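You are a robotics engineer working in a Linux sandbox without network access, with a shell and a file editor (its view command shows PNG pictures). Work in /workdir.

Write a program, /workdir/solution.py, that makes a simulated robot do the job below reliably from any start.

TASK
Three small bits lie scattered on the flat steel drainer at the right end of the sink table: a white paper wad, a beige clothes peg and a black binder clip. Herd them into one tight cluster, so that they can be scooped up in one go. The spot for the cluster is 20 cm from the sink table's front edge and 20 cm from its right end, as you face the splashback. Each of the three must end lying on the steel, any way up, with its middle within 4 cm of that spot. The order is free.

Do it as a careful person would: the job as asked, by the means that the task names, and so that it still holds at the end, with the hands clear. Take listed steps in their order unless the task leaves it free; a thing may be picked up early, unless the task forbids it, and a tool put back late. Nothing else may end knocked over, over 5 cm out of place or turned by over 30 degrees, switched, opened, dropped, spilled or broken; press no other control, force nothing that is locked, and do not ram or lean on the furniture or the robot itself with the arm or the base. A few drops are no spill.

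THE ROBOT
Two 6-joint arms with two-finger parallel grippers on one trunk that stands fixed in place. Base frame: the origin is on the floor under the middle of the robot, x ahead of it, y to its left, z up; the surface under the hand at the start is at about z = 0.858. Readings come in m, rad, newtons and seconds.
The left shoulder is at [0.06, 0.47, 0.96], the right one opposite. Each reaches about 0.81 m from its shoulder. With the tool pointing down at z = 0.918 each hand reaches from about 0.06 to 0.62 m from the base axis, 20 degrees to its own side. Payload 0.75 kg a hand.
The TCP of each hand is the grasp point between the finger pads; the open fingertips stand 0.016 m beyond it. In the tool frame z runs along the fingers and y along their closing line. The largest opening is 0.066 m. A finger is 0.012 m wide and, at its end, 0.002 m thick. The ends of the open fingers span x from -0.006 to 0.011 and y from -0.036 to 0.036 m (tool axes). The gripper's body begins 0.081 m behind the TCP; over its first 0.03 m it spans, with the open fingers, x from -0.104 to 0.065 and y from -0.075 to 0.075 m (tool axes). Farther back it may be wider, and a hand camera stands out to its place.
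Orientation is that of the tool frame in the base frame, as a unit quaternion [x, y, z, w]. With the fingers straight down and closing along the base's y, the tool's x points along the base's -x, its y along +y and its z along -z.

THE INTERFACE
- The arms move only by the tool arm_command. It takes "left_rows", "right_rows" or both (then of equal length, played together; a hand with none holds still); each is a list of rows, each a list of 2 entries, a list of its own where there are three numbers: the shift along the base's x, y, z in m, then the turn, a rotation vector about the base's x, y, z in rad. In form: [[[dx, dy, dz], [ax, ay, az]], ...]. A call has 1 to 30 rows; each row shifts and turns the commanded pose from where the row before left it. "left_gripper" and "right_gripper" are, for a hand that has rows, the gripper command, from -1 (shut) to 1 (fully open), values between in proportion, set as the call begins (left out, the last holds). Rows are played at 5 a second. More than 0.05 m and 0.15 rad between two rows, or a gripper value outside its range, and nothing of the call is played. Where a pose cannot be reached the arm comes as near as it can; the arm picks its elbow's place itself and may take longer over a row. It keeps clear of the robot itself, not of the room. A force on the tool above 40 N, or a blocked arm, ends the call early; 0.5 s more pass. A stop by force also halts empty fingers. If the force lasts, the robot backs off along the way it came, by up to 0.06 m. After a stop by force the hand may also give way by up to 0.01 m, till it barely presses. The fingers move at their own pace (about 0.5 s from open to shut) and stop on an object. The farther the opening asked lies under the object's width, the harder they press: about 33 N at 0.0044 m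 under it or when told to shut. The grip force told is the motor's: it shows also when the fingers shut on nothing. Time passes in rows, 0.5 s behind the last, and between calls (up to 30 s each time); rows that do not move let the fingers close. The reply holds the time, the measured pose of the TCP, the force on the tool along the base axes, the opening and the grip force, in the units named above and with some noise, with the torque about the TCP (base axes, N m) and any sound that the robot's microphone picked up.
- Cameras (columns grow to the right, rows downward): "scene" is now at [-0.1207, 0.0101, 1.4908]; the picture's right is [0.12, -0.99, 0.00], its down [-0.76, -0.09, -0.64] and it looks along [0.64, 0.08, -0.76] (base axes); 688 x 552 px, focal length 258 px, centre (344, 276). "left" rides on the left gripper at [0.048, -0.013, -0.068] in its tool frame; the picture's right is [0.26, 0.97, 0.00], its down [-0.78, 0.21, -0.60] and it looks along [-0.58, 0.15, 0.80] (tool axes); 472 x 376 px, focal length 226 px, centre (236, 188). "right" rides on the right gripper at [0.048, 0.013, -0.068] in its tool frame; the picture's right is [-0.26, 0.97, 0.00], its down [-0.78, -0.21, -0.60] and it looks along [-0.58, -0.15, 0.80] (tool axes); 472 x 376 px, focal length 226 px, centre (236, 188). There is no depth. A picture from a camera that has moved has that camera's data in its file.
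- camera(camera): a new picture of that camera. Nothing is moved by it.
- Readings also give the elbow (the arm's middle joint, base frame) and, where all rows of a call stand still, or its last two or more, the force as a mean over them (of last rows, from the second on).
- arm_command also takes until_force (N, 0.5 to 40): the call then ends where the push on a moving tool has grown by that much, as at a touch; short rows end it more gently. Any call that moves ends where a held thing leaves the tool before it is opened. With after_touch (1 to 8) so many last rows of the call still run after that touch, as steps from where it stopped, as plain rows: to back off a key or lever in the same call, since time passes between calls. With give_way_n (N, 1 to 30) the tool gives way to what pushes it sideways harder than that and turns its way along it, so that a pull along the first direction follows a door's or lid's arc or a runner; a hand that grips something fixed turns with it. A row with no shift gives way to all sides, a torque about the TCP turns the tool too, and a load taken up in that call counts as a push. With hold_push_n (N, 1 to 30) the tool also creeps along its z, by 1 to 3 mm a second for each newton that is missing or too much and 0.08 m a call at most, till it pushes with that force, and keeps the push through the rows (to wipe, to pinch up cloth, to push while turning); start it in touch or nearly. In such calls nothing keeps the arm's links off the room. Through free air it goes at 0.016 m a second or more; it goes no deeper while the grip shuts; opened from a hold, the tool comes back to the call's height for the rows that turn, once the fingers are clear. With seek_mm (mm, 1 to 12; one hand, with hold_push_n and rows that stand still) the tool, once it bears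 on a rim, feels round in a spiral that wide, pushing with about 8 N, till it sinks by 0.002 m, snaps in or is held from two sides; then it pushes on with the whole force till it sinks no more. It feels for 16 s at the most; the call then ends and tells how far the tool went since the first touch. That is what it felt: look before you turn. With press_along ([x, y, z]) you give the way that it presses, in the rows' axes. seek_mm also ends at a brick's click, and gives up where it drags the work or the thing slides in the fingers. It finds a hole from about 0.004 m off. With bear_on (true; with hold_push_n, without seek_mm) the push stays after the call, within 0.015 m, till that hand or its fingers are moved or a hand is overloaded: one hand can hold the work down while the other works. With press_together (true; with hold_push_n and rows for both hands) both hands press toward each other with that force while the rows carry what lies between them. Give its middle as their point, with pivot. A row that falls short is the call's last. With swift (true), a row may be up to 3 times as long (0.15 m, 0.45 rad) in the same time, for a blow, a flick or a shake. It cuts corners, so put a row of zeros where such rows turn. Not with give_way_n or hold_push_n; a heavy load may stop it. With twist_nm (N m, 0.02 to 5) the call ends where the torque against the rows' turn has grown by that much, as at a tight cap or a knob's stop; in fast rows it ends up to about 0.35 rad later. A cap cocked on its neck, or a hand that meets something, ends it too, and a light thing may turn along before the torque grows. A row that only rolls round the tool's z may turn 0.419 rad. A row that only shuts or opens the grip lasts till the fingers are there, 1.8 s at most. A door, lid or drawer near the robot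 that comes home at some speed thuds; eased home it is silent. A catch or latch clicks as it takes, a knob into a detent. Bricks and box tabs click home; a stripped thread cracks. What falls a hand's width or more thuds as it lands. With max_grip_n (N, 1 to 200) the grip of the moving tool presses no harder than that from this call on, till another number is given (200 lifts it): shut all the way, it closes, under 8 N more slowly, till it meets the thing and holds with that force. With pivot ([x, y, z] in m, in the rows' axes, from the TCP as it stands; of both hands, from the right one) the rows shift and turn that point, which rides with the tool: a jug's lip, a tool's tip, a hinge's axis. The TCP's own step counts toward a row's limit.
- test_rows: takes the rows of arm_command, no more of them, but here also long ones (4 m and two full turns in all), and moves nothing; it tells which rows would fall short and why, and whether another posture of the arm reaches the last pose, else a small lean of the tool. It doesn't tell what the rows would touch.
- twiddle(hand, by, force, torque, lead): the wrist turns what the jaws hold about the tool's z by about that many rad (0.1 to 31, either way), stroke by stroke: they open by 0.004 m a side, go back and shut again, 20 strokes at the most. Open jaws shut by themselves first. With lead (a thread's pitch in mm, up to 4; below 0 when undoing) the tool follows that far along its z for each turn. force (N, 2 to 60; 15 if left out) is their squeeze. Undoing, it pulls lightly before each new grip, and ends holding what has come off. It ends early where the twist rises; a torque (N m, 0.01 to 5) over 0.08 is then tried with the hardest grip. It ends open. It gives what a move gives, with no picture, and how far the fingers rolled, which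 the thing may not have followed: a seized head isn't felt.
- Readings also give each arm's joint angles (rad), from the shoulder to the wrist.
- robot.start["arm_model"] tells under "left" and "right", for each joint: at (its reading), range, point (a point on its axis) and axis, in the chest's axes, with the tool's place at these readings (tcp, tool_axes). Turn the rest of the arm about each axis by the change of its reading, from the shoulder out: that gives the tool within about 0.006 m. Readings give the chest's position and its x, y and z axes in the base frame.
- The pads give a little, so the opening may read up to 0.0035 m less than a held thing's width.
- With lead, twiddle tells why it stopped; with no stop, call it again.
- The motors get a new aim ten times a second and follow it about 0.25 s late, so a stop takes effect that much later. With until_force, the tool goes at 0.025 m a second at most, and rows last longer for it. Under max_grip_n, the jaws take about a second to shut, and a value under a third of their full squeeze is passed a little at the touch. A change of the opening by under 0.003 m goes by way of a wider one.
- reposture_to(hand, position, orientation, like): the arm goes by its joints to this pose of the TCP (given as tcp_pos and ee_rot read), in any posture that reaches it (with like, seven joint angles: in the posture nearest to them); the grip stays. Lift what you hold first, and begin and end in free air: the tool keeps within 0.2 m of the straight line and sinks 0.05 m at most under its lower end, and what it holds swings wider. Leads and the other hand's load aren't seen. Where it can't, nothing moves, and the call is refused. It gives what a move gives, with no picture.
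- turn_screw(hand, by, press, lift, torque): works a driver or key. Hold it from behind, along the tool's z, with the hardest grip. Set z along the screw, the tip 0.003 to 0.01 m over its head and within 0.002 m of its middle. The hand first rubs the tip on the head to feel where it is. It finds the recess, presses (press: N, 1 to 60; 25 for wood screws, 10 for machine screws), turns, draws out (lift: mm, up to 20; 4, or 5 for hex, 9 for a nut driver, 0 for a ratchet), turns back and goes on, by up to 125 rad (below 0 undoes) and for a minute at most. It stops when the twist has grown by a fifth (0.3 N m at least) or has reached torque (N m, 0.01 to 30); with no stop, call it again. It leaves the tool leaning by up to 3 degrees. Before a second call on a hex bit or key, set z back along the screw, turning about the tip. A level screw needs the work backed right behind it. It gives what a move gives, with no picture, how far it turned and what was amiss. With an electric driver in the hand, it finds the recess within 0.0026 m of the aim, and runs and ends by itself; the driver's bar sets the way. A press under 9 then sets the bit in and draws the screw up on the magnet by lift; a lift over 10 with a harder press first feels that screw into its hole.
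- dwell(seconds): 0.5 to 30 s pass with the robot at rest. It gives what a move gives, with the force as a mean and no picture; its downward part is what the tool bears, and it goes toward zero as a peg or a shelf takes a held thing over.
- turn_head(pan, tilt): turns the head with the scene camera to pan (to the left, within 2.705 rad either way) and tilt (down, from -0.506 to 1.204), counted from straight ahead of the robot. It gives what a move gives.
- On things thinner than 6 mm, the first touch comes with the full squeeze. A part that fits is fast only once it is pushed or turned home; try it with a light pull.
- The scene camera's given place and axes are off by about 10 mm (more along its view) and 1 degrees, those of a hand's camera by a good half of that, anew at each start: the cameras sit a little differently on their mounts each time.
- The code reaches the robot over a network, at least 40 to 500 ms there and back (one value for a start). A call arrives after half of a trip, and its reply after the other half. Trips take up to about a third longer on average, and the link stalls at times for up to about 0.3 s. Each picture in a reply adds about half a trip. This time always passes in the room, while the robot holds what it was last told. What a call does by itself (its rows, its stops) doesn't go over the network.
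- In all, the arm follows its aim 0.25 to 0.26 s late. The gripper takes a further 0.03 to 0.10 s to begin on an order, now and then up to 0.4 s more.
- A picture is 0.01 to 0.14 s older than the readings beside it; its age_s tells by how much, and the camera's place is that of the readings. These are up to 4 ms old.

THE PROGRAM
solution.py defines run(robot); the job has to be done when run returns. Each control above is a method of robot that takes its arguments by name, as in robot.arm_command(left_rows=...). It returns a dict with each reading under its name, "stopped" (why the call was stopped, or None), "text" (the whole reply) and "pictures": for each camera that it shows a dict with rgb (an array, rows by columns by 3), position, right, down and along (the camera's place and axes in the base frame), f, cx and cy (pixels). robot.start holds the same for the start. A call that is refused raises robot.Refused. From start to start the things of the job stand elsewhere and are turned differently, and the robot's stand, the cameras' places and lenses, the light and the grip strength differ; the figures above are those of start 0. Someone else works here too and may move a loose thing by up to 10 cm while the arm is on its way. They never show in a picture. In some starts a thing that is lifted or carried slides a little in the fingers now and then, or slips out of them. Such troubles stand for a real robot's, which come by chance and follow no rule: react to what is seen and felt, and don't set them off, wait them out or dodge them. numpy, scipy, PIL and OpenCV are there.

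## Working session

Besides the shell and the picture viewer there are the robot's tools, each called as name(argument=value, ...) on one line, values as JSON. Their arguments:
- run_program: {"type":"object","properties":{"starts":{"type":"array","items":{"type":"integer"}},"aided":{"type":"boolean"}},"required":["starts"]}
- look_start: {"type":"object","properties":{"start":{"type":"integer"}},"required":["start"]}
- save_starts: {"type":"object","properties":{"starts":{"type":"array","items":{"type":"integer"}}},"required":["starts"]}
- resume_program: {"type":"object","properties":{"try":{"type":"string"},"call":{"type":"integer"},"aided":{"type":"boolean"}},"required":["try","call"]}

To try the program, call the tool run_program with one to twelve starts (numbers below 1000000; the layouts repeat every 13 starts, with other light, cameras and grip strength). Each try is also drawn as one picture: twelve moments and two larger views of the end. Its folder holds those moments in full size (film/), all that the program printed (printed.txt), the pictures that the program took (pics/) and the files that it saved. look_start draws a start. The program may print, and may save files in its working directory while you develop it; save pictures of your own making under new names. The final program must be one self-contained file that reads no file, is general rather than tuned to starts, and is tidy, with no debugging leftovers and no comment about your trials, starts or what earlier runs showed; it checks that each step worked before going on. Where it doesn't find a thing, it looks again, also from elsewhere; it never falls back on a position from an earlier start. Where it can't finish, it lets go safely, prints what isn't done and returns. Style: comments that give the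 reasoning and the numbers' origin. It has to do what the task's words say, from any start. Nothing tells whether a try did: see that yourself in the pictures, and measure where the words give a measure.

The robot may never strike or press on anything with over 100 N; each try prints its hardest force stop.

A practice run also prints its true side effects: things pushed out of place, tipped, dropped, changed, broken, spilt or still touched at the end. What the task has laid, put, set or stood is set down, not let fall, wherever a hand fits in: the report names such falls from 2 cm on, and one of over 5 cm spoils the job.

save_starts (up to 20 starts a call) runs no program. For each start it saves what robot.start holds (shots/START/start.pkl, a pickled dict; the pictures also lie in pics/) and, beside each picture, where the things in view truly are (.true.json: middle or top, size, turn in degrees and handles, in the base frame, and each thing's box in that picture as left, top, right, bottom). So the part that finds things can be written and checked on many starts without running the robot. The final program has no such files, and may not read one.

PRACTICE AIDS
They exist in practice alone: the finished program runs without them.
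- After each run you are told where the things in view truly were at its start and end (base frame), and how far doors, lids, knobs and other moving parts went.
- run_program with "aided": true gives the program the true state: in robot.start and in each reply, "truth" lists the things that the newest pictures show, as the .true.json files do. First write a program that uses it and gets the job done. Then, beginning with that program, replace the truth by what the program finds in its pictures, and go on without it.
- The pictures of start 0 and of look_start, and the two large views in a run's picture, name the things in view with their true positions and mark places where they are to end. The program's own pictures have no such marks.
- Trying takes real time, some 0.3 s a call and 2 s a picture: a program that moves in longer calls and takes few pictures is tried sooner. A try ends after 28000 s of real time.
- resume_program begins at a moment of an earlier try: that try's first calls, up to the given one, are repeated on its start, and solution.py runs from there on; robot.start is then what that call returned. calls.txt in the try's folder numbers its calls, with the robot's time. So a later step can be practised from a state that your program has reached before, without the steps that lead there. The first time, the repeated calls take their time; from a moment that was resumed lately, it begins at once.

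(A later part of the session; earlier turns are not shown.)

run_program(starts=[51,52,53,54,55,56,57,58], aided=true)

```text
start 51: the program ran to its end; ended at 548 s after 270 calls; force stops 0; side effects: none; picture: runs/010_start51/film.png
truly, at the start (base frame, m): paper wad middle [0.307, -0.042, 0.862], turned -108.0 degrees; drainer top [0.59, -0.02, 0.858], turned -90.0 degrees; clothes peg middle [0.478, 0.155, 0.863], turned -175.0 degrees; binder clip middle [0.382, 0.172, 0.866], turned 74.0 degrees
truly, at the end (base frame, m): paper wad middle [0.431, -0.034, 0.862], turned -54.0 degrees; drainer top [0.59, -0.02, 0.858], turned -90.0 degrees; clothes peg middle [0.472, -0.037, 0.863], turned 163.0 degrees; binder clip middle [0.443, -0.006, 0.866], turned 76.0 degrees; roller brush middle [0.485, 0.429, 0.712], turned to 0.0 degrees (shut 0.0, open 360.0)
truly, parts that move: roller brush turns from 0 (shut) to 360 (open) degrees: 0 at the start, 0 to 0 on the way, 0 at the end
mode 1
Done: the clothes peg lies 2.1 cm from the spot.
Done: the binder clip lies 2.4 cm from the spot.
Done: the paper wad lies 2.6 cm from the spot.

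start 52: the program ran to its end; ended at 363 s after 196 calls; force stops 0; side effects: none; picture: runs/010_start52/film.png
truly, at the start (base frame, m): drainer top [0.54, -0.02, 0.858], turned -90.0 degrees; clothes peg middle [0.426, 0.067, 0.863], turned 160.0 degrees; binder clip middle [0.231, 0.218, 0.866], turned 31.0 degrees
truly, at the end (base frame, m): paper wad middle [0.387, -0.025, 0.862], turned -71.0 degrees; drainer top [0.54, -0.02, 0.858], turned -90.0 degrees; clothes peg middle [0.409, -0.04, 0.863], turned 178.0 degrees; binder clip middle [0.403, 0.0, 0.866], turned 15.0 degrees; roller brush middle [0.435, 0.429, 0.712], turned to 0.0 degrees (shut 0.0, open 360.0)
truly, parts that move: roller brush turns from 0 (shut) to 360 (open) degrees: 0 at the start, 0 to 0 on the way, 0 at the end
mode 2
Done: the clothes peg lies 1.5 cm from the spot.
Done: the binder clip lies 2.6 cm from the spot.
Done: the paper wad lies 1.6 cm from the spot.

start 53: the program ran to its end; ended at 314 s after 172 calls; force stops 0; side effects: none; picture: runs/010_start53/film.png
truly, at the start (base frame, m): paper wad middle [0.257, -0.042, 0.862], turned -108.0 degrees; drainer top [0.54, -0.02, 0.858], turned -90.0 degrees; clothes peg middle [0.539, 0.104, 0.863], turned 156.0 degrees; binder clip middle [0.318, 0.081, 0.866], turned 46.0 degrees
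truly, at the end (base frame, m): paper wad middle [0.393, -0.041, 0.862], turned -73.0 degrees; drainer top [0.54, -0.02, 0.858], turned -90.0 degrees; clothes peg middle [0.411, -0.006, 0.863], turned 140.0 degrees; binder clip middle [0.404, -0.03, 0.866], turned 51.0 degrees; roller brush middle [0.435, 0.429, 0.712], turned to 0.0 degrees (shut 0.0, open 360.0)
truly, parts that move: roller brush turns from 0 (shut) to 360 (open) degrees: 0 at the start, 0 to 0 on the way, 0 at the end
mode 0
Done: the clothes peg lies 2.1 cm from the spot.
Done: the binder clip lies 0.3 cm from the spot.
Done: the paper wad lies 1.4 cm from the spot.

start 54: the program ran to its end; ended at 323 s after 174 calls; force stops 0; side effects: none; picture: runs/010_start54/film.png
truly, at the start (base frame, m): paper wad middle [0.307, -0.042, 0.862], turned -108.0 degrees; drainer top [0.59, -0.02, 0.858], turned -90.0 degrees; clothes peg middle [0.516, 0.095, 0.863], turned 137.0 degrees; binder clip middle [0.271, 0.13, 0.866], turned 27.0 degrees
truly, at the end (base frame, m): drainer top [0.59, -0.02, 0.858], turned -90.0 degrees; clothes peg middle [0.475, -0.041, 0.863], turned -152.0 degrees; binder clip middle [0.458, -0.009, 0.866], turned 8.0 degrees; roller brush middle [0.485, 0.429, 0.712], turned to 0.0 degrees (shut 0.0, open 360.0)
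truly, parts that move: roller brush turns from 0 (shut) to 360 (open) degrees: 0 at the start, 0 to 0 on the way, 0 at the end; suction switch turns from 0 (shut) to 22 (open) degrees: 0 at the start, 0 to 0 on the way, 0 at the end
mode 2
Done: the clothes peg lies 2.5 cm from the spot.
Done: the binder clip lies 1.7 cm from the spot.
Done: the paper wad lies 1.6 cm from the spot.

start 55: the program ran to its end; ended at 618 s after 286 calls; force stops 0; side effects: none; picture: runs/010_start55/film.png
truly, at the start (base frame, m): drainer top [0.54, -0.02, 0.858], turned -90.0 degrees; clothes peg middle [0.448, 0.125, 0.863], turned 96.0 degrees; binder clip middle [0.271, 0.134, 0.866], turned 101.0 degrees; roller brush middle [0.435, 0.429, 0.712], turned to 0.0 degrees (shut 0.0, open 360.0)
truly, at the end (base frame, m): paper wad middle [0.379, -0.023, 0.862], turned -135.0 degrees; drainer top [0.54, -0.02, 0.858], turned -90.0 degrees; clothes peg middle [0.424, -0.035, 0.863], turned 56.0 degrees; binder clip middle [0.4, -0.021, 0.866], turned 134.0 degrees; roller brush middle [0.435, 0.429, 0.712], turned to 0.0 degrees (shut 0.0, open 360.0)
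truly, parts that move: roller brush turns from 0 (shut) to 360 (open) degrees: 0 at the start, 0 to 0 on the way, 0 at the end
mode 2
Done: the clothes peg lies 2.5 cm from the spot.
Done: the binder clip lies 0.6 cm from the spot.
Done: the paper wad lies 2.2 cm from the spot.

start 56: the program ran to its end; ended at 604 s after 284 calls; force stops 0; side effects: none; picture: runs/010_start56/film.png
truly, at the start (base frame, m): drainer top [0.54, -0.02, 0.858], turned -90.0 degrees; clothes peg middle [0.423, 0.138, 0.863], turned -81.0 degrees; binder clip middle [0.327, 0.11, 0.866], turned 105.0 degrees
truly, at the end (base frame, m): drainer top [0.54, -0.02, 0.858], turned -90.0 degrees; clothes peg middle [0.419, -0.022, 0.863], turned 18.0 degrees; binder clip middle [0.391, -0.006, 0.866], turned 108.0 degrees; roller brush middle [0.435, 0.429, 0.712], turned to 0.0 degrees (shut 0.0, open 360.0)
truly, parts that move: roller brush turns from 0 (shut) to 360 (open) degrees: 0 at the start, 0 to 0 on the way, 0 at the end
mode 1
Done: the clothes peg lies 1.8 cm from the spot.
Done: the binder clip lies 2.5 cm from the spot.
Done: the paper wad lies 2.7 cm from the spot.

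start 57: the program ran to its end; ended at 350 s after 178 calls; force stops 2, the hardest at 48 N; side effects: none; picture: runs/010_start57/film.png
truly, at the start (base frame, m): drainer top [0.54, -0.02, 0.858], turned -90.0 degrees; clothes peg middle [0.493, 0.088, 0.863], turned 152.0 degrees; binder clip middle [0.243, 0.089, 0.866], turned 125.0 degrees
truly, at the end (base frame, m): paper wad middle [0.396, -0.042, 0.862], turned -83.0 degrees; drainer top [0.54, -0.02, 0.858], turned -90.0 degrees; clothes peg middle [0.423, -0.031, 0.863], turned 163.0 degrees; binder clip middle [0.395, -0.003, 0.866], turned 122.0 degrees; roller brush middle [0.435, 0.429, 0.712], turned to 0.0 degrees (shut 0.0, open 360.0)
truly, parts that move: roller brush turns from 0 (shut) to 360 (open) degrees: 0 at the start, 0 to 0 on the way, 0 at the end
mode 3
Starting afresh: injected
Starting afresh: the left arm was stopped: stopped in row 1 (left hand): the force on the tool passed its limit at 40 N (the readings are from after the stop); the commanded pose is now the measured one
Starting afresh: the left arm was stopped: stopped in row 11 (left hand): the force on the tool passed its limit at 48 N (the readings are from after the stop); the commanded pose is now the measured one
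Done: the clothes peg lies 1.9 cm from the spot.
Done: the binder clip lies 2.3 cm from the spot.
Done: the paper wad lies 1.4 cm from the spot.

start 58: the program ran to its end; ended at 252 s after 130 calls; force stops 0; side effects: none; picture: runs/010_start58/film.png
truly, at the start (base frame, m): drainer top [0.54, -0.02, 0.858], turned -90.0 degrees; clothes peg middle [0.468, 0.157, 0.863], turned 110.0 degrees; binder clip middle [0.317, 0.049, 0.866], turned 120.0 degrees
truly, at the end (base frame, m): paper wad middle [0.374, -0.032, 0.862], turned -91.0 degrees; drainer top [0.54, -0.02, 0.858], turned -90.0 degrees; clothes peg middle [0.401, -0.014, 0.863], turned -176.0 degrees; binder clip middle [0.406, -0.037, 0.866], turned 77.0 degrees; roller brush middle [0.435, 0.429, 0.712], turned to 0.0 degrees (shut 0.0, open 360.0)
truly, parts that move: roller brush turns from 0 (shut) to 360 (open) degrees: 0 at the start, 0 to 0 on the way, 0 at the end
mode 1
Done: the clothes peg lies 1.4 cm from the spot.
Done: the binder clip lies 1.0 cm from the spot.
Done: the paper wad lies 2.7 cm from the spot.
```

```bash
cd /workdir; python - <<'E'
import pickle,numpy as np
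np.set_printoptions(suppress=True,linewidth=200,precision=1)
L=pickle.load(open('runs/010_start57/log.pkl','rb'))
idx=[i for i,r in enumerate(L) if r.get('stopped')]
for i0 in idx:
  print('-----')
  for i in range(i0-22,i0+8):
    r=L[i]
    if r['call']=='note':
        if r['tag']=='line': print('     line want',(r['want']-[0,0,.858])*1000,'free',r['free'],'sag',r['sag']*1000)
        else: print('  ',r['tag'],{k:r[k] for k in('kind','heading','width') if k in r})
    elif r['call']=='arm_command':
        rows=np.array(r['args'].get('left_rows',r['args'].get('right_rows')))
        print(i,len(rows),'sum',rows[:,0].sum(0)*1000,'tcp',(np.array(r['left_tcp_pos'])-[0,0,.874])*1000,'F',np.array(r['left_ft_force']),r['stopped'] and 'STOP')
    else: print(i,r['call'])
E
```

```text
-----
   find {'kind': 'Clip'}
   find {'kind': 'Wad'}
   survey> {}
9 15 sum [ 187.9 -304.8 -142.5] tcp [461.5 121.5  86.3] F [-14.4  12.6  -3.6] None
10 8 sum [ 26.3 -23.2 -49.1] tcp [486.6  97.6  35.6] F [-16.2  15.   -1.3] None
     line want [487.9  95.5  37. ] free True sag [-0.2  9.3  8.1  2.5 -1.4 -3. ]
12 camera
   hand_view> {'width': 0.066}
   find {'kind': 'Peg'}
   look> {}
16 6 sum [29.8 18.9  0.9] tcp [516.5 114.   36.5] F [-22.4  14.6  -3.5] None
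     line want [517.5 110.2  37. ] free True sag [-0.3 10.1  6.9  3.6  4.8 -1. ]
18 16 sum [  0.7  -0.2 -41.1] tcp [519.1 113.7   0.1] F [ 3.2 -3.   6.1] None
     line want [517.5 110.2   0. ] free False sag [-0.3 10.1  6.9  3.6  4.8 -1. ]
20 6 sum [-0.8 -1.1 -7.4] tcp [520.2 114.1  -2.4] F [ 0.3  0.8 10.6] None
     line want [517.5 110.2  -8. ] free False sag [-0.3 10.1  6.9  3.6  4.8 -1. ]
22 8 sum [-0.8 -1.2 -8.6] tcp [520.6 114.   -2.4] F [-5.5  6.8 17.6] None
     line want [517.5 110.2 -16. ] free False sag [-0.3 10.1  6.9  3.6  4.8 -1. ]
24 11 sum [ 0.1 -0.  -8. ] tcp [520.7 114.   -2.4] F [-20.3  18.1  20.1] None
     line want [517.5 110.2 -24. ] free False sag [-0.3 10.1  6.9  3.6  4.8 -1. ]
26 14 sum [ 0.1  0.  -8. ] tcp [520.7 114.2  -2.3] F [-16.2  14.1  23. ] None
     line want [517.5 110.2 -32. ] free False sag [-0.3 10.1  6.9  3.6  4.8 -1. ]
28 6 sum [  5.1   0.9 100.1] tcp [520.2 114.1  -2. ] F [12.9 -7.7  5.5] STOP
29 6 sum [ 4.5 -1.3 74.8] tcp [524.8 111.2  53.5] F [-1.1  0.3 -7.9] None
     line want [520.6 110.3  37. ] free False sag [-0.3 10.1  6.9  3.6  4.8 -1. ]
31 7 sum [-27.   21.   45.9] tcp [502.1 128.6 107.3] F [ 19.8 -13.2   2.7] None
     line want [498.1 128.6  90. ] free True sag [  1.9  -2.3 -25.7   0.8   5.6   2.9]
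33 16 sum [-225.   289.8  108.1] tcp [279.1 417.8 237. ] F [ 9.1 -3.   6.6] None
34 turn_head
35 camera
-----
154 turn_head
155 camera
   find {'kind': 'Peg'}
   find {'kind': 'Clip'}
   find {'kind': 'Wad'}
   survey> {}
160 30 sum [  25.  -135.1  -69.6] tcp [304.3 284.2 163.4] F [-5.8  3.8 -1. ] None
161 23 sum [ -56.6 -115.1  -71.1] tcp [251.3 167.2  94.3] F [ 1.4 -0.5  5. ] None
162 8 sum [ 20.5 -27.3 -55.8] tcp [266.5 142.5  34.7] F [-7.8 10.5  0.7] None
     line want [271.6 137.9  37. ] free True sag [ 16.6  -1.4 -37.8 -34.1  57.3  28.4]
164 camera
   hand_view> {'width': 0.066}
   find {'kind': 'Clip'}
   look> {}
168 5 sum [-4.1 23.8 11.6] tcp [265.  162.4  38.8] F [  7.3 -12.8  -1.9] None
     line want [264.3 163.9  37. ] free True sag [ 16.7  -2.7 -42.7 -33.2  58.   31.2]
170 16 sum [ -1.5   5.6 -50.7] tcp [265.5 168.4  -0.1] F [ 1.7 -1.4  5.7] None
     line want [264.3 163.9   0. ] free False sag [ 16.7  -2.7 -42.7 -33.2  58.   31.2]
172 7 sum [-0.5 -4.4 -5.5] tcp [265.1 168.6  -2.2] F [-0.3  5.7 18.6] None
     line want [264.3 163.9  -8. ] free False sag [ 16.7  -2.7 -42.7 -33.2  58.   31.2]
174 8 sum [ -2.2   3.4 -10. ] tcp [265.  168.6  -2.3] F [-2.6  6.9 37.7] None
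     line want [264.3 163.9 -16. ] free False sag [ 16.7  -2.7 -42.7 -33.2  58.   31.2]
176 11 sum [-0.1  0.3 -7.8] tcp [264.7 169.   -2.2] F [-1.3  0.7  3.8] STOP
177 6 sum [-0.7 -0.  40.2] tcp [263.2 170.4  27.9] F [-0.9  0.4 -7.7] None
     line want [264.9 168.9  37. ] free False sag [ 16.7  -2.7 -42.7 -33.2  58.   31.2]
179 8 sum [-19.9  31.2  50.7] tcp [244.  199.9  80.3] F [ 0.4 -2.5 -7.6] None
     line want [243.6 198.8  90. ] free True sag [-2.2 -6.7 -2.4 -2.2 -1.7  3. ]
181 30 sum [ 40.  205.3 138. ] tcp [286.4 401.4 223.9] F [ 1.6 -2.4 -8.1] None
182 4 sum [-7.1 15.7 10.1] tcp [280.2 416.8 234.9] F [ 1.9 -2.1 -6.5] None
183 turn_head
```

```bash
cd /workdir; cat dev/p[0-9]_*.py > solution.py; wc -l solution.py; awk 'length>120{print FILENAME": "FNR": "length}' dev/p[0-9]_*.py; python -m pyflakes solution.py 2>&1 | head; cat dev/p3_bits.py | sed -n 1,135p; sed -n 1,140p dev/p5_job.py
```

```text
1045 solution.py
dev/p4_plan.py: 135: 131
dev/p4_plan.py: 161: 124
dev/p5_job.py: 75: 126
dev/p5_job.py: 271: 124
python3.13: No module named pyflakes


def box(x, y, z):
    return grid(x, y, z).reshape(-1, 3)


class TopView:
    """A square of the steel's plane as seen from above, for sliding shapes over it."""

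    BORDER = 0.07    # the longest bit reaches this far from its centre, with its height seen aslant

    def __init__(self, view, centre, reach, cell, others=()):
        self.view, self.centre, self.cell = view, np.array(centre), cell
        self.border, half = round(self.BORDER / cell), round(reach / cell)
        steps = np.arange(-half - self.border, half + self.border + 1) * cell
        self.size = 2 * half + 1
        everywhere = self.centre + grid(steps, steps)
        self.places = self.at(everywhere, (0, 0))
        self.pixels = view.on_steel(everywhere)
        self.shown = view.sample(cv2.dilate(view.hidden, np.ones((9, 9))), self.pixels, outside=1.0) < 0.5
        self.grain = np.linalg.norm(view.origin - [*centre, STEEL_Z]) / view.focal    # a pixel's size on the steel
        self.room = np.full(self.shown.shape, np.inf)                                 # the gap to the other things
        for other in others:
            self.room = np.minimum(self.room, other.gap_to(everywhere))

    def look_up(self, image, blur):
        return self.view.sample(cv2.GaussianBlur(image, (0, 0), blur / self.grain), self.pixels)

    def steps(self, image, floor):
        """The sharp edges of an image, as vectors up each step and as long as it is high.

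        Slopes under `floor` a pixel are left out, and with them the steel's reflections, which are all blurred."""
        slope = np.stack(np.gradient(image)[::-1], -1)
        slope *= np.maximum(1 - floor / (np.linalg.norm(slope, axis=-1, keepdims=True) + 1e-6), 0)
        slack = 0.0015    # a bit's outline is known no better than this
        slope = self.look_up(slope, slack) * self.shown[..., None]
        along = np.stack([(slope * way).sum(-1) for way in np.gradient(self.pixels, self.cell, axis=(0, 1))], -1)
        return (along * np.sqrt(2 * np.pi) * np.hypot(slack, self.grain)).astype(np.float32)

    @cached_property
    def light_steps(self):
        return self.steps(self.view.log.mean(-1), 0.025)

    @cached_property
    def orange_steps(self):
        return self.steps(self.view.log[..., 0] - self.view.log[..., 2], 0.005)

    @cached_property
    def white(self):
        """Brighter than the surroundings, in the colour that the peg lacks."""
        return self.look_up(self.view.log[..., 2], 0.0005) - self.look_up(self.view.log[..., 2], 0.008)

    @cached_property
    def lines(self):
        """1 on thin lines, bright or dark, 0 on plain steel, and below 0 where another thing leaves no room for one."""
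        grey = self.view.log.mean(-1)
        fine = np.abs(grey - cv2.GaussianBlur(grey, (0, 0), 2.0))
        lines = np.minimum(self.look_up(fine, 0.0012) / 0.06, 1) * self.shown
        return np.where(self.room > 0.002, lines, np.minimum(self.room / 0.01, 0))

    def at(self, field, offset):
        """The field's values at this offset from every candidate place."""
        i, j = (min(max(self.border + round(o / self.cell), 0), 2 * self.border) for o in offset)
        return field[i:i + self.size, j:j + self.size]


class Bit:
    """One of the three things: the centre on which it slides, and the direction of its long axis."""

    MIDDLE = 0.0    # how far its middle lies ahead of that centre
    SOLID = None    # how many of its discs take a push, if not all

    def __init__(self, xy, yaw, score=0.0):
        self.xy, self.yaw, self.score = np.array(xy), yaw, score

    @property
    def middle(self):
        return self.xy + self.MIDDLE * unit(self.yaw)

    @staticmethod
    def place(points, xy, yaw):
        return xy + points[..., :1] * unit(yaw) + points[..., 1:2] * left_of(unit(yaw))

    def discs(self, count=None):
        """Its footprint as a set of discs, or the first few of them: centres and radii."""
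        return self.place(self.DISCS[:count], self.xy, self.yaw), self.DISCS[:count, 2]

    def gap_to(self, points):
        centres, radii = self.discs()
        return (np.linalg.norm(points[..., None, :] - centres, axis=-1) - radii).min(-1)

    def detour(self, target):
        """How much longer than the straight line its way to the target is."""
        return 0.0

    @classmethod
    def seen_at(cls, top, points, yaw):
        """Where raised points of the thing show on the steel's plane, relative to its centre."""
        eye, height = top.view.origin[:2], top.view.origin[2] - STEEL_Z
        return eye + (cls.place(points, top.centre, yaw) - eye) * height / (height - points[:, 2:]) - top.centre

    @classmethod
    def outlined(cls, top, steps, yaw, height):
        """Share of the body's outline along which there is a step of this height inwards."""
        hull = cv2.convexHull(cls.seen_at(top, cls.BODY, yaw).astype(np.float32))[:, 0].astype(float)
        sides = np.roll(hull, -1, 0) - hull
        lengths = np.linalg.norm(sides, axis=1)
        ends = np.cumsum(lengths)
        way = (np.arange(32) + 0.5) / 32 * ends[-1]
        i = np.searchsorted(ends, way)
        tangents = sides[i] / lengths[i, None]
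        points = hull[i] + tangents * (way - ends[i] + lengths[i])[:, None]
        inward = (left_of(tangents) / height).astype(np.float32)
        return np.mean([np.tanh(top.at(steps, p) @ n) for p, n in zip(points, inward)], axis=0)

    @classmethod
    def find(cls, view, table, centre, radius, others=(), slack=0.0, facing=None):
        """The best match within `radius` of `centre`, apart from the things in `others`; None if it is a poor one."""
        best = cls(centre, 0.0)
        for cell, reach, yaws in ((0.002, radius, cls.YAWS), (0.001, 0.01, cls.YAWS), (0.0005, 0.004, cls.FINE_YAWS)):
            top = TopView(view, best.xy, reach, cell, others)
            allowed = table.may_hold(top.places, cls.MARGIN - slack) & top.at(top.shown & (top.room > 0.002), (0, 0))
            yaws = yaws + (best.yaw if yaws is cls.FINE_YAWS else 0)
            scores = np.array([np.where(allowed, cls.match(top, yaw), -1) for yaw in yaws])
            bias = np.zeros(len(yaws)) if facing is None else 0.05 * np.tanh(2 * np.cos(yaws - facing))
            k, i, j = np.unravel_index((scores + bias[:, None, None]).argmax(), scores.shape)
            best = cls(top.places[i, j], yaws[k], scores[k, i, j])
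        return best if best.score > cls.SURE else None


class Peg(Bit):
    name = "clothes peg"
    BODY = box((-0.036, 0.036), (-0.006, 0.006), (0.0, 0.010))
    DISCS = np.array([[x, 0, 0.0065] for x in np.linspace(-0.03, 0.03, 9)])
    YAWS, FINE_YAWS = np.radians(np.arange(0, 180, 6)), np.radians(np.arange(-4, 5, 2))


class Job:
    """Positions are kept as the scene camera first saw the table; each arm has its own offset from that."""

    def __init__(self, robot):
        self.robot = robot
        self.arms = [Arm(robot, side) for side in PARKS]
        self.cameras = {arm: HandCamera(arm, robot.start["pictures"][arm.side]) for arm in self.arms}
        self.out = list(self.arms)    # arms that are not parked
        self.table = None
        self.bits = {}                # where each kind of bit is believed to lie
        self.surveyed = set()         # kinds that the last survey showed
        self.close = set()            # kinds that a hand's camera has seen where they now lie
        self.aligned = False          # whether the arms' offset has been found yet
        self.decoys = []              # glints and stains that the scene camera took for a bit

    def picture(self, camera):
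        return self.robot.camera(camera=camera)["pictures"][camera]

    def distance(self, kind):
        return np.linalg.norm(self.bits[kind].middle - self.table.spot)

    def find(self, kind, view, centre, radius, others, slack=0.0):
        """The clip's wires hardly show from afar or in glare, so their direction as last seen from close by helps."""
        facing = self.bits[Clip].yaw if kind is Clip and Clip in self.close else None
        return kind.find(view, self.table, centre, radius, others, slack, facing)

    @staticmethod
    def above(arm, xy):
        """A point at travelling height, drawn in a little so that the elbow stays bent."""
        return np.append(xy + 0.035 * unit(bearing(arm.shoulder[:2] - xy)), STEEL_Z + TRAVEL_HEIGHT)

    def rise(self, arm):
        if arm.tip[2] < STEEL_Z + LOOK_HEIGHT - 0.01:
            arm.line([*arm.tip[:2], STEEL_Z + LOOK_HEIGHT], arm.rot, free=False)
        if arm.tip[2] < STEEL_Z + TRAVEL_HEIGHT - 0.01:
            arm.line(self.above(arm, arm.tip[:2]), arm.rot)

    def park(self, but=None):
        for arm in [arm for arm in self.out if arm is not but]:
            self.rise(arm)
            arm.swing(PARKS[arm.side], tool_axes(0.0), width=Arm.OPEN)
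            self.out.remove(arm)

    def hover(self, arm, xy, rot, width, height=LOOK_HEIGHT):
        """Bring the fingertips over a place; a long way or a big turn is made at travelling height."""
        self.park(but=arm)
        self.out = [arm]
        goal = np.append(xy + arm.offset, STEEL_Z + height)
        if abs(arm.joints_for(goal, rot) - arm.q).max() > 0.5 or arm.tip[2] > STEEL_Z + 2 * TRAVEL_HEIGHT:
            self.rise(arm)
            arm.swing(self.above(arm, goal[:2]), rot)
        arm.line(goal, rot, width=width)

    def survey(self):
        """Find the table and the bits with the scene camera, the hands out of the way."""
        self.park()
        found = {}
        for pan, tilt in HEAD_POSES:
            self.robot.turn_head(pan=pan, tilt=tilt)
            view = View(self.picture("scene"))
            table = Table.find(view)
            if table is None:
                continue
            self.table = self.table or table
            view.move(table, self.table)
            for kind in [kind for kind in KINDS if kind not in found]:
                others = [*found.values(), *(decoy for decoy in self.decoys if type(decoy) is kind)]
                bit = self.find(kind, view, self.table.to_base(np.array([0.3, 0.3])), 0.3, others)
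                if bit:
                    found[kind] = bit
            if len(found) == len(KINDS):
                break
        self.close -= {kind for kind in self.close & set(found) if np.linalg.norm(found[kind].xy - self.bits[kind].xy) > 0.02}
        self.bits.update(found)
        self.surveyed = set(found)

    def forget(self, kind):
        self.close.discard(kind)
        return self.bits.pop(kind, None)

    def hand_view(self, arm):
        view = self.cameras[arm].view(self.picture(arm.side), arm.width)
        view.origin -= [*arm.offset, arm.floor]
        return view

    def look(self, arm, rot, kind, centre, radius):
        """Look down at a bit from between the open fingers; returns it and its neighbours, or nothing.

        Glare or a neighbour may hide it, so the second look is from another side."""
        bit = self.bits[kind]
        roll = -1.3 * np.sign(wrap(bearing(-rot[:, 0]) - bearing(bit.xy - arm.shoulder[:2])))
        for rot in (rot, rot @ turn([0, 0, -roll])):
            self.hover(arm, bit.middle - 0.008 * unit(bearing(rot[:, 0])), rot, Arm.OPEN)
            view, seen, others = self.hand_view(arm), {}, []
            for other in [other for other in KINDS if other in self.bits]:
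                known, found = self.bits[other], None
                if other is kind:
                    found = self.find(other, view, centre, radius, others, slack=0.02)
                elif np.linalg.norm(known.xy - bit.xy) < 0.06:
                    found = self.find(other, view, known.xy, 0.025, others)
                others.append(found or known)
                if found:
                    seen[other] = found
            if kind in seen:
                self.close |= set(seen)
                return seen
        return {}

    def meet(self, arm, rot, kind):
        """First close look at a bit after a survey. What the two cameras disagree by is the arm's offset.

        That holds only if nobody has moved the bit meanwhile, so a large disagreement is checked by another survey."""
        before = dict(self.bits)
        seen = self.look(arm, rot, kind, before[kind].xy, 0.045)
        misses = [bit.xy - before[other].xy for other, bit in seen.items() if other in self.surveyed]
        if not seen or any(np.linalg.norm(miss) > 0.015 for miss in misses):
            self.survey()
            if any(np.linalg.norm(self.bits[other].xy - before[other].xy) > 0.006 for other in {kind, *seen}):
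                return False
            if not seen:
                self.decoys.append(self.forget(kind))
                return False
        miss = np.median(misses, axis=0) if misses else np.zeros(2)
        # The first offset is mostly the scene camera's own error, and so a good guess for the other arm too.
        for each in [arm] if self.aligned else self.arms:
            each.offset += miss
        self.aligned = True
        self.bits.update({other: other(bit.xy - miss, bit.yaw) for other, bit in seen.items()})
        return True

    def search(self, kind):
        """Look with the hands for a bit that the scene camera does not show: where it last lay, then all over."""
        def reaching(xy):
            arm = min(self.arms, key=lambda arm: np.linalg.norm(arm.shoulder[:2] - xy))
            strain, rot = posture(arm, bearing(arm.shoulder[:2] - xy), Arm.OPEN, xy[None], TRAVEL_HEIGHT)
            return [(arm, rot)] if strain < 1 else []

        def confirmed():
```

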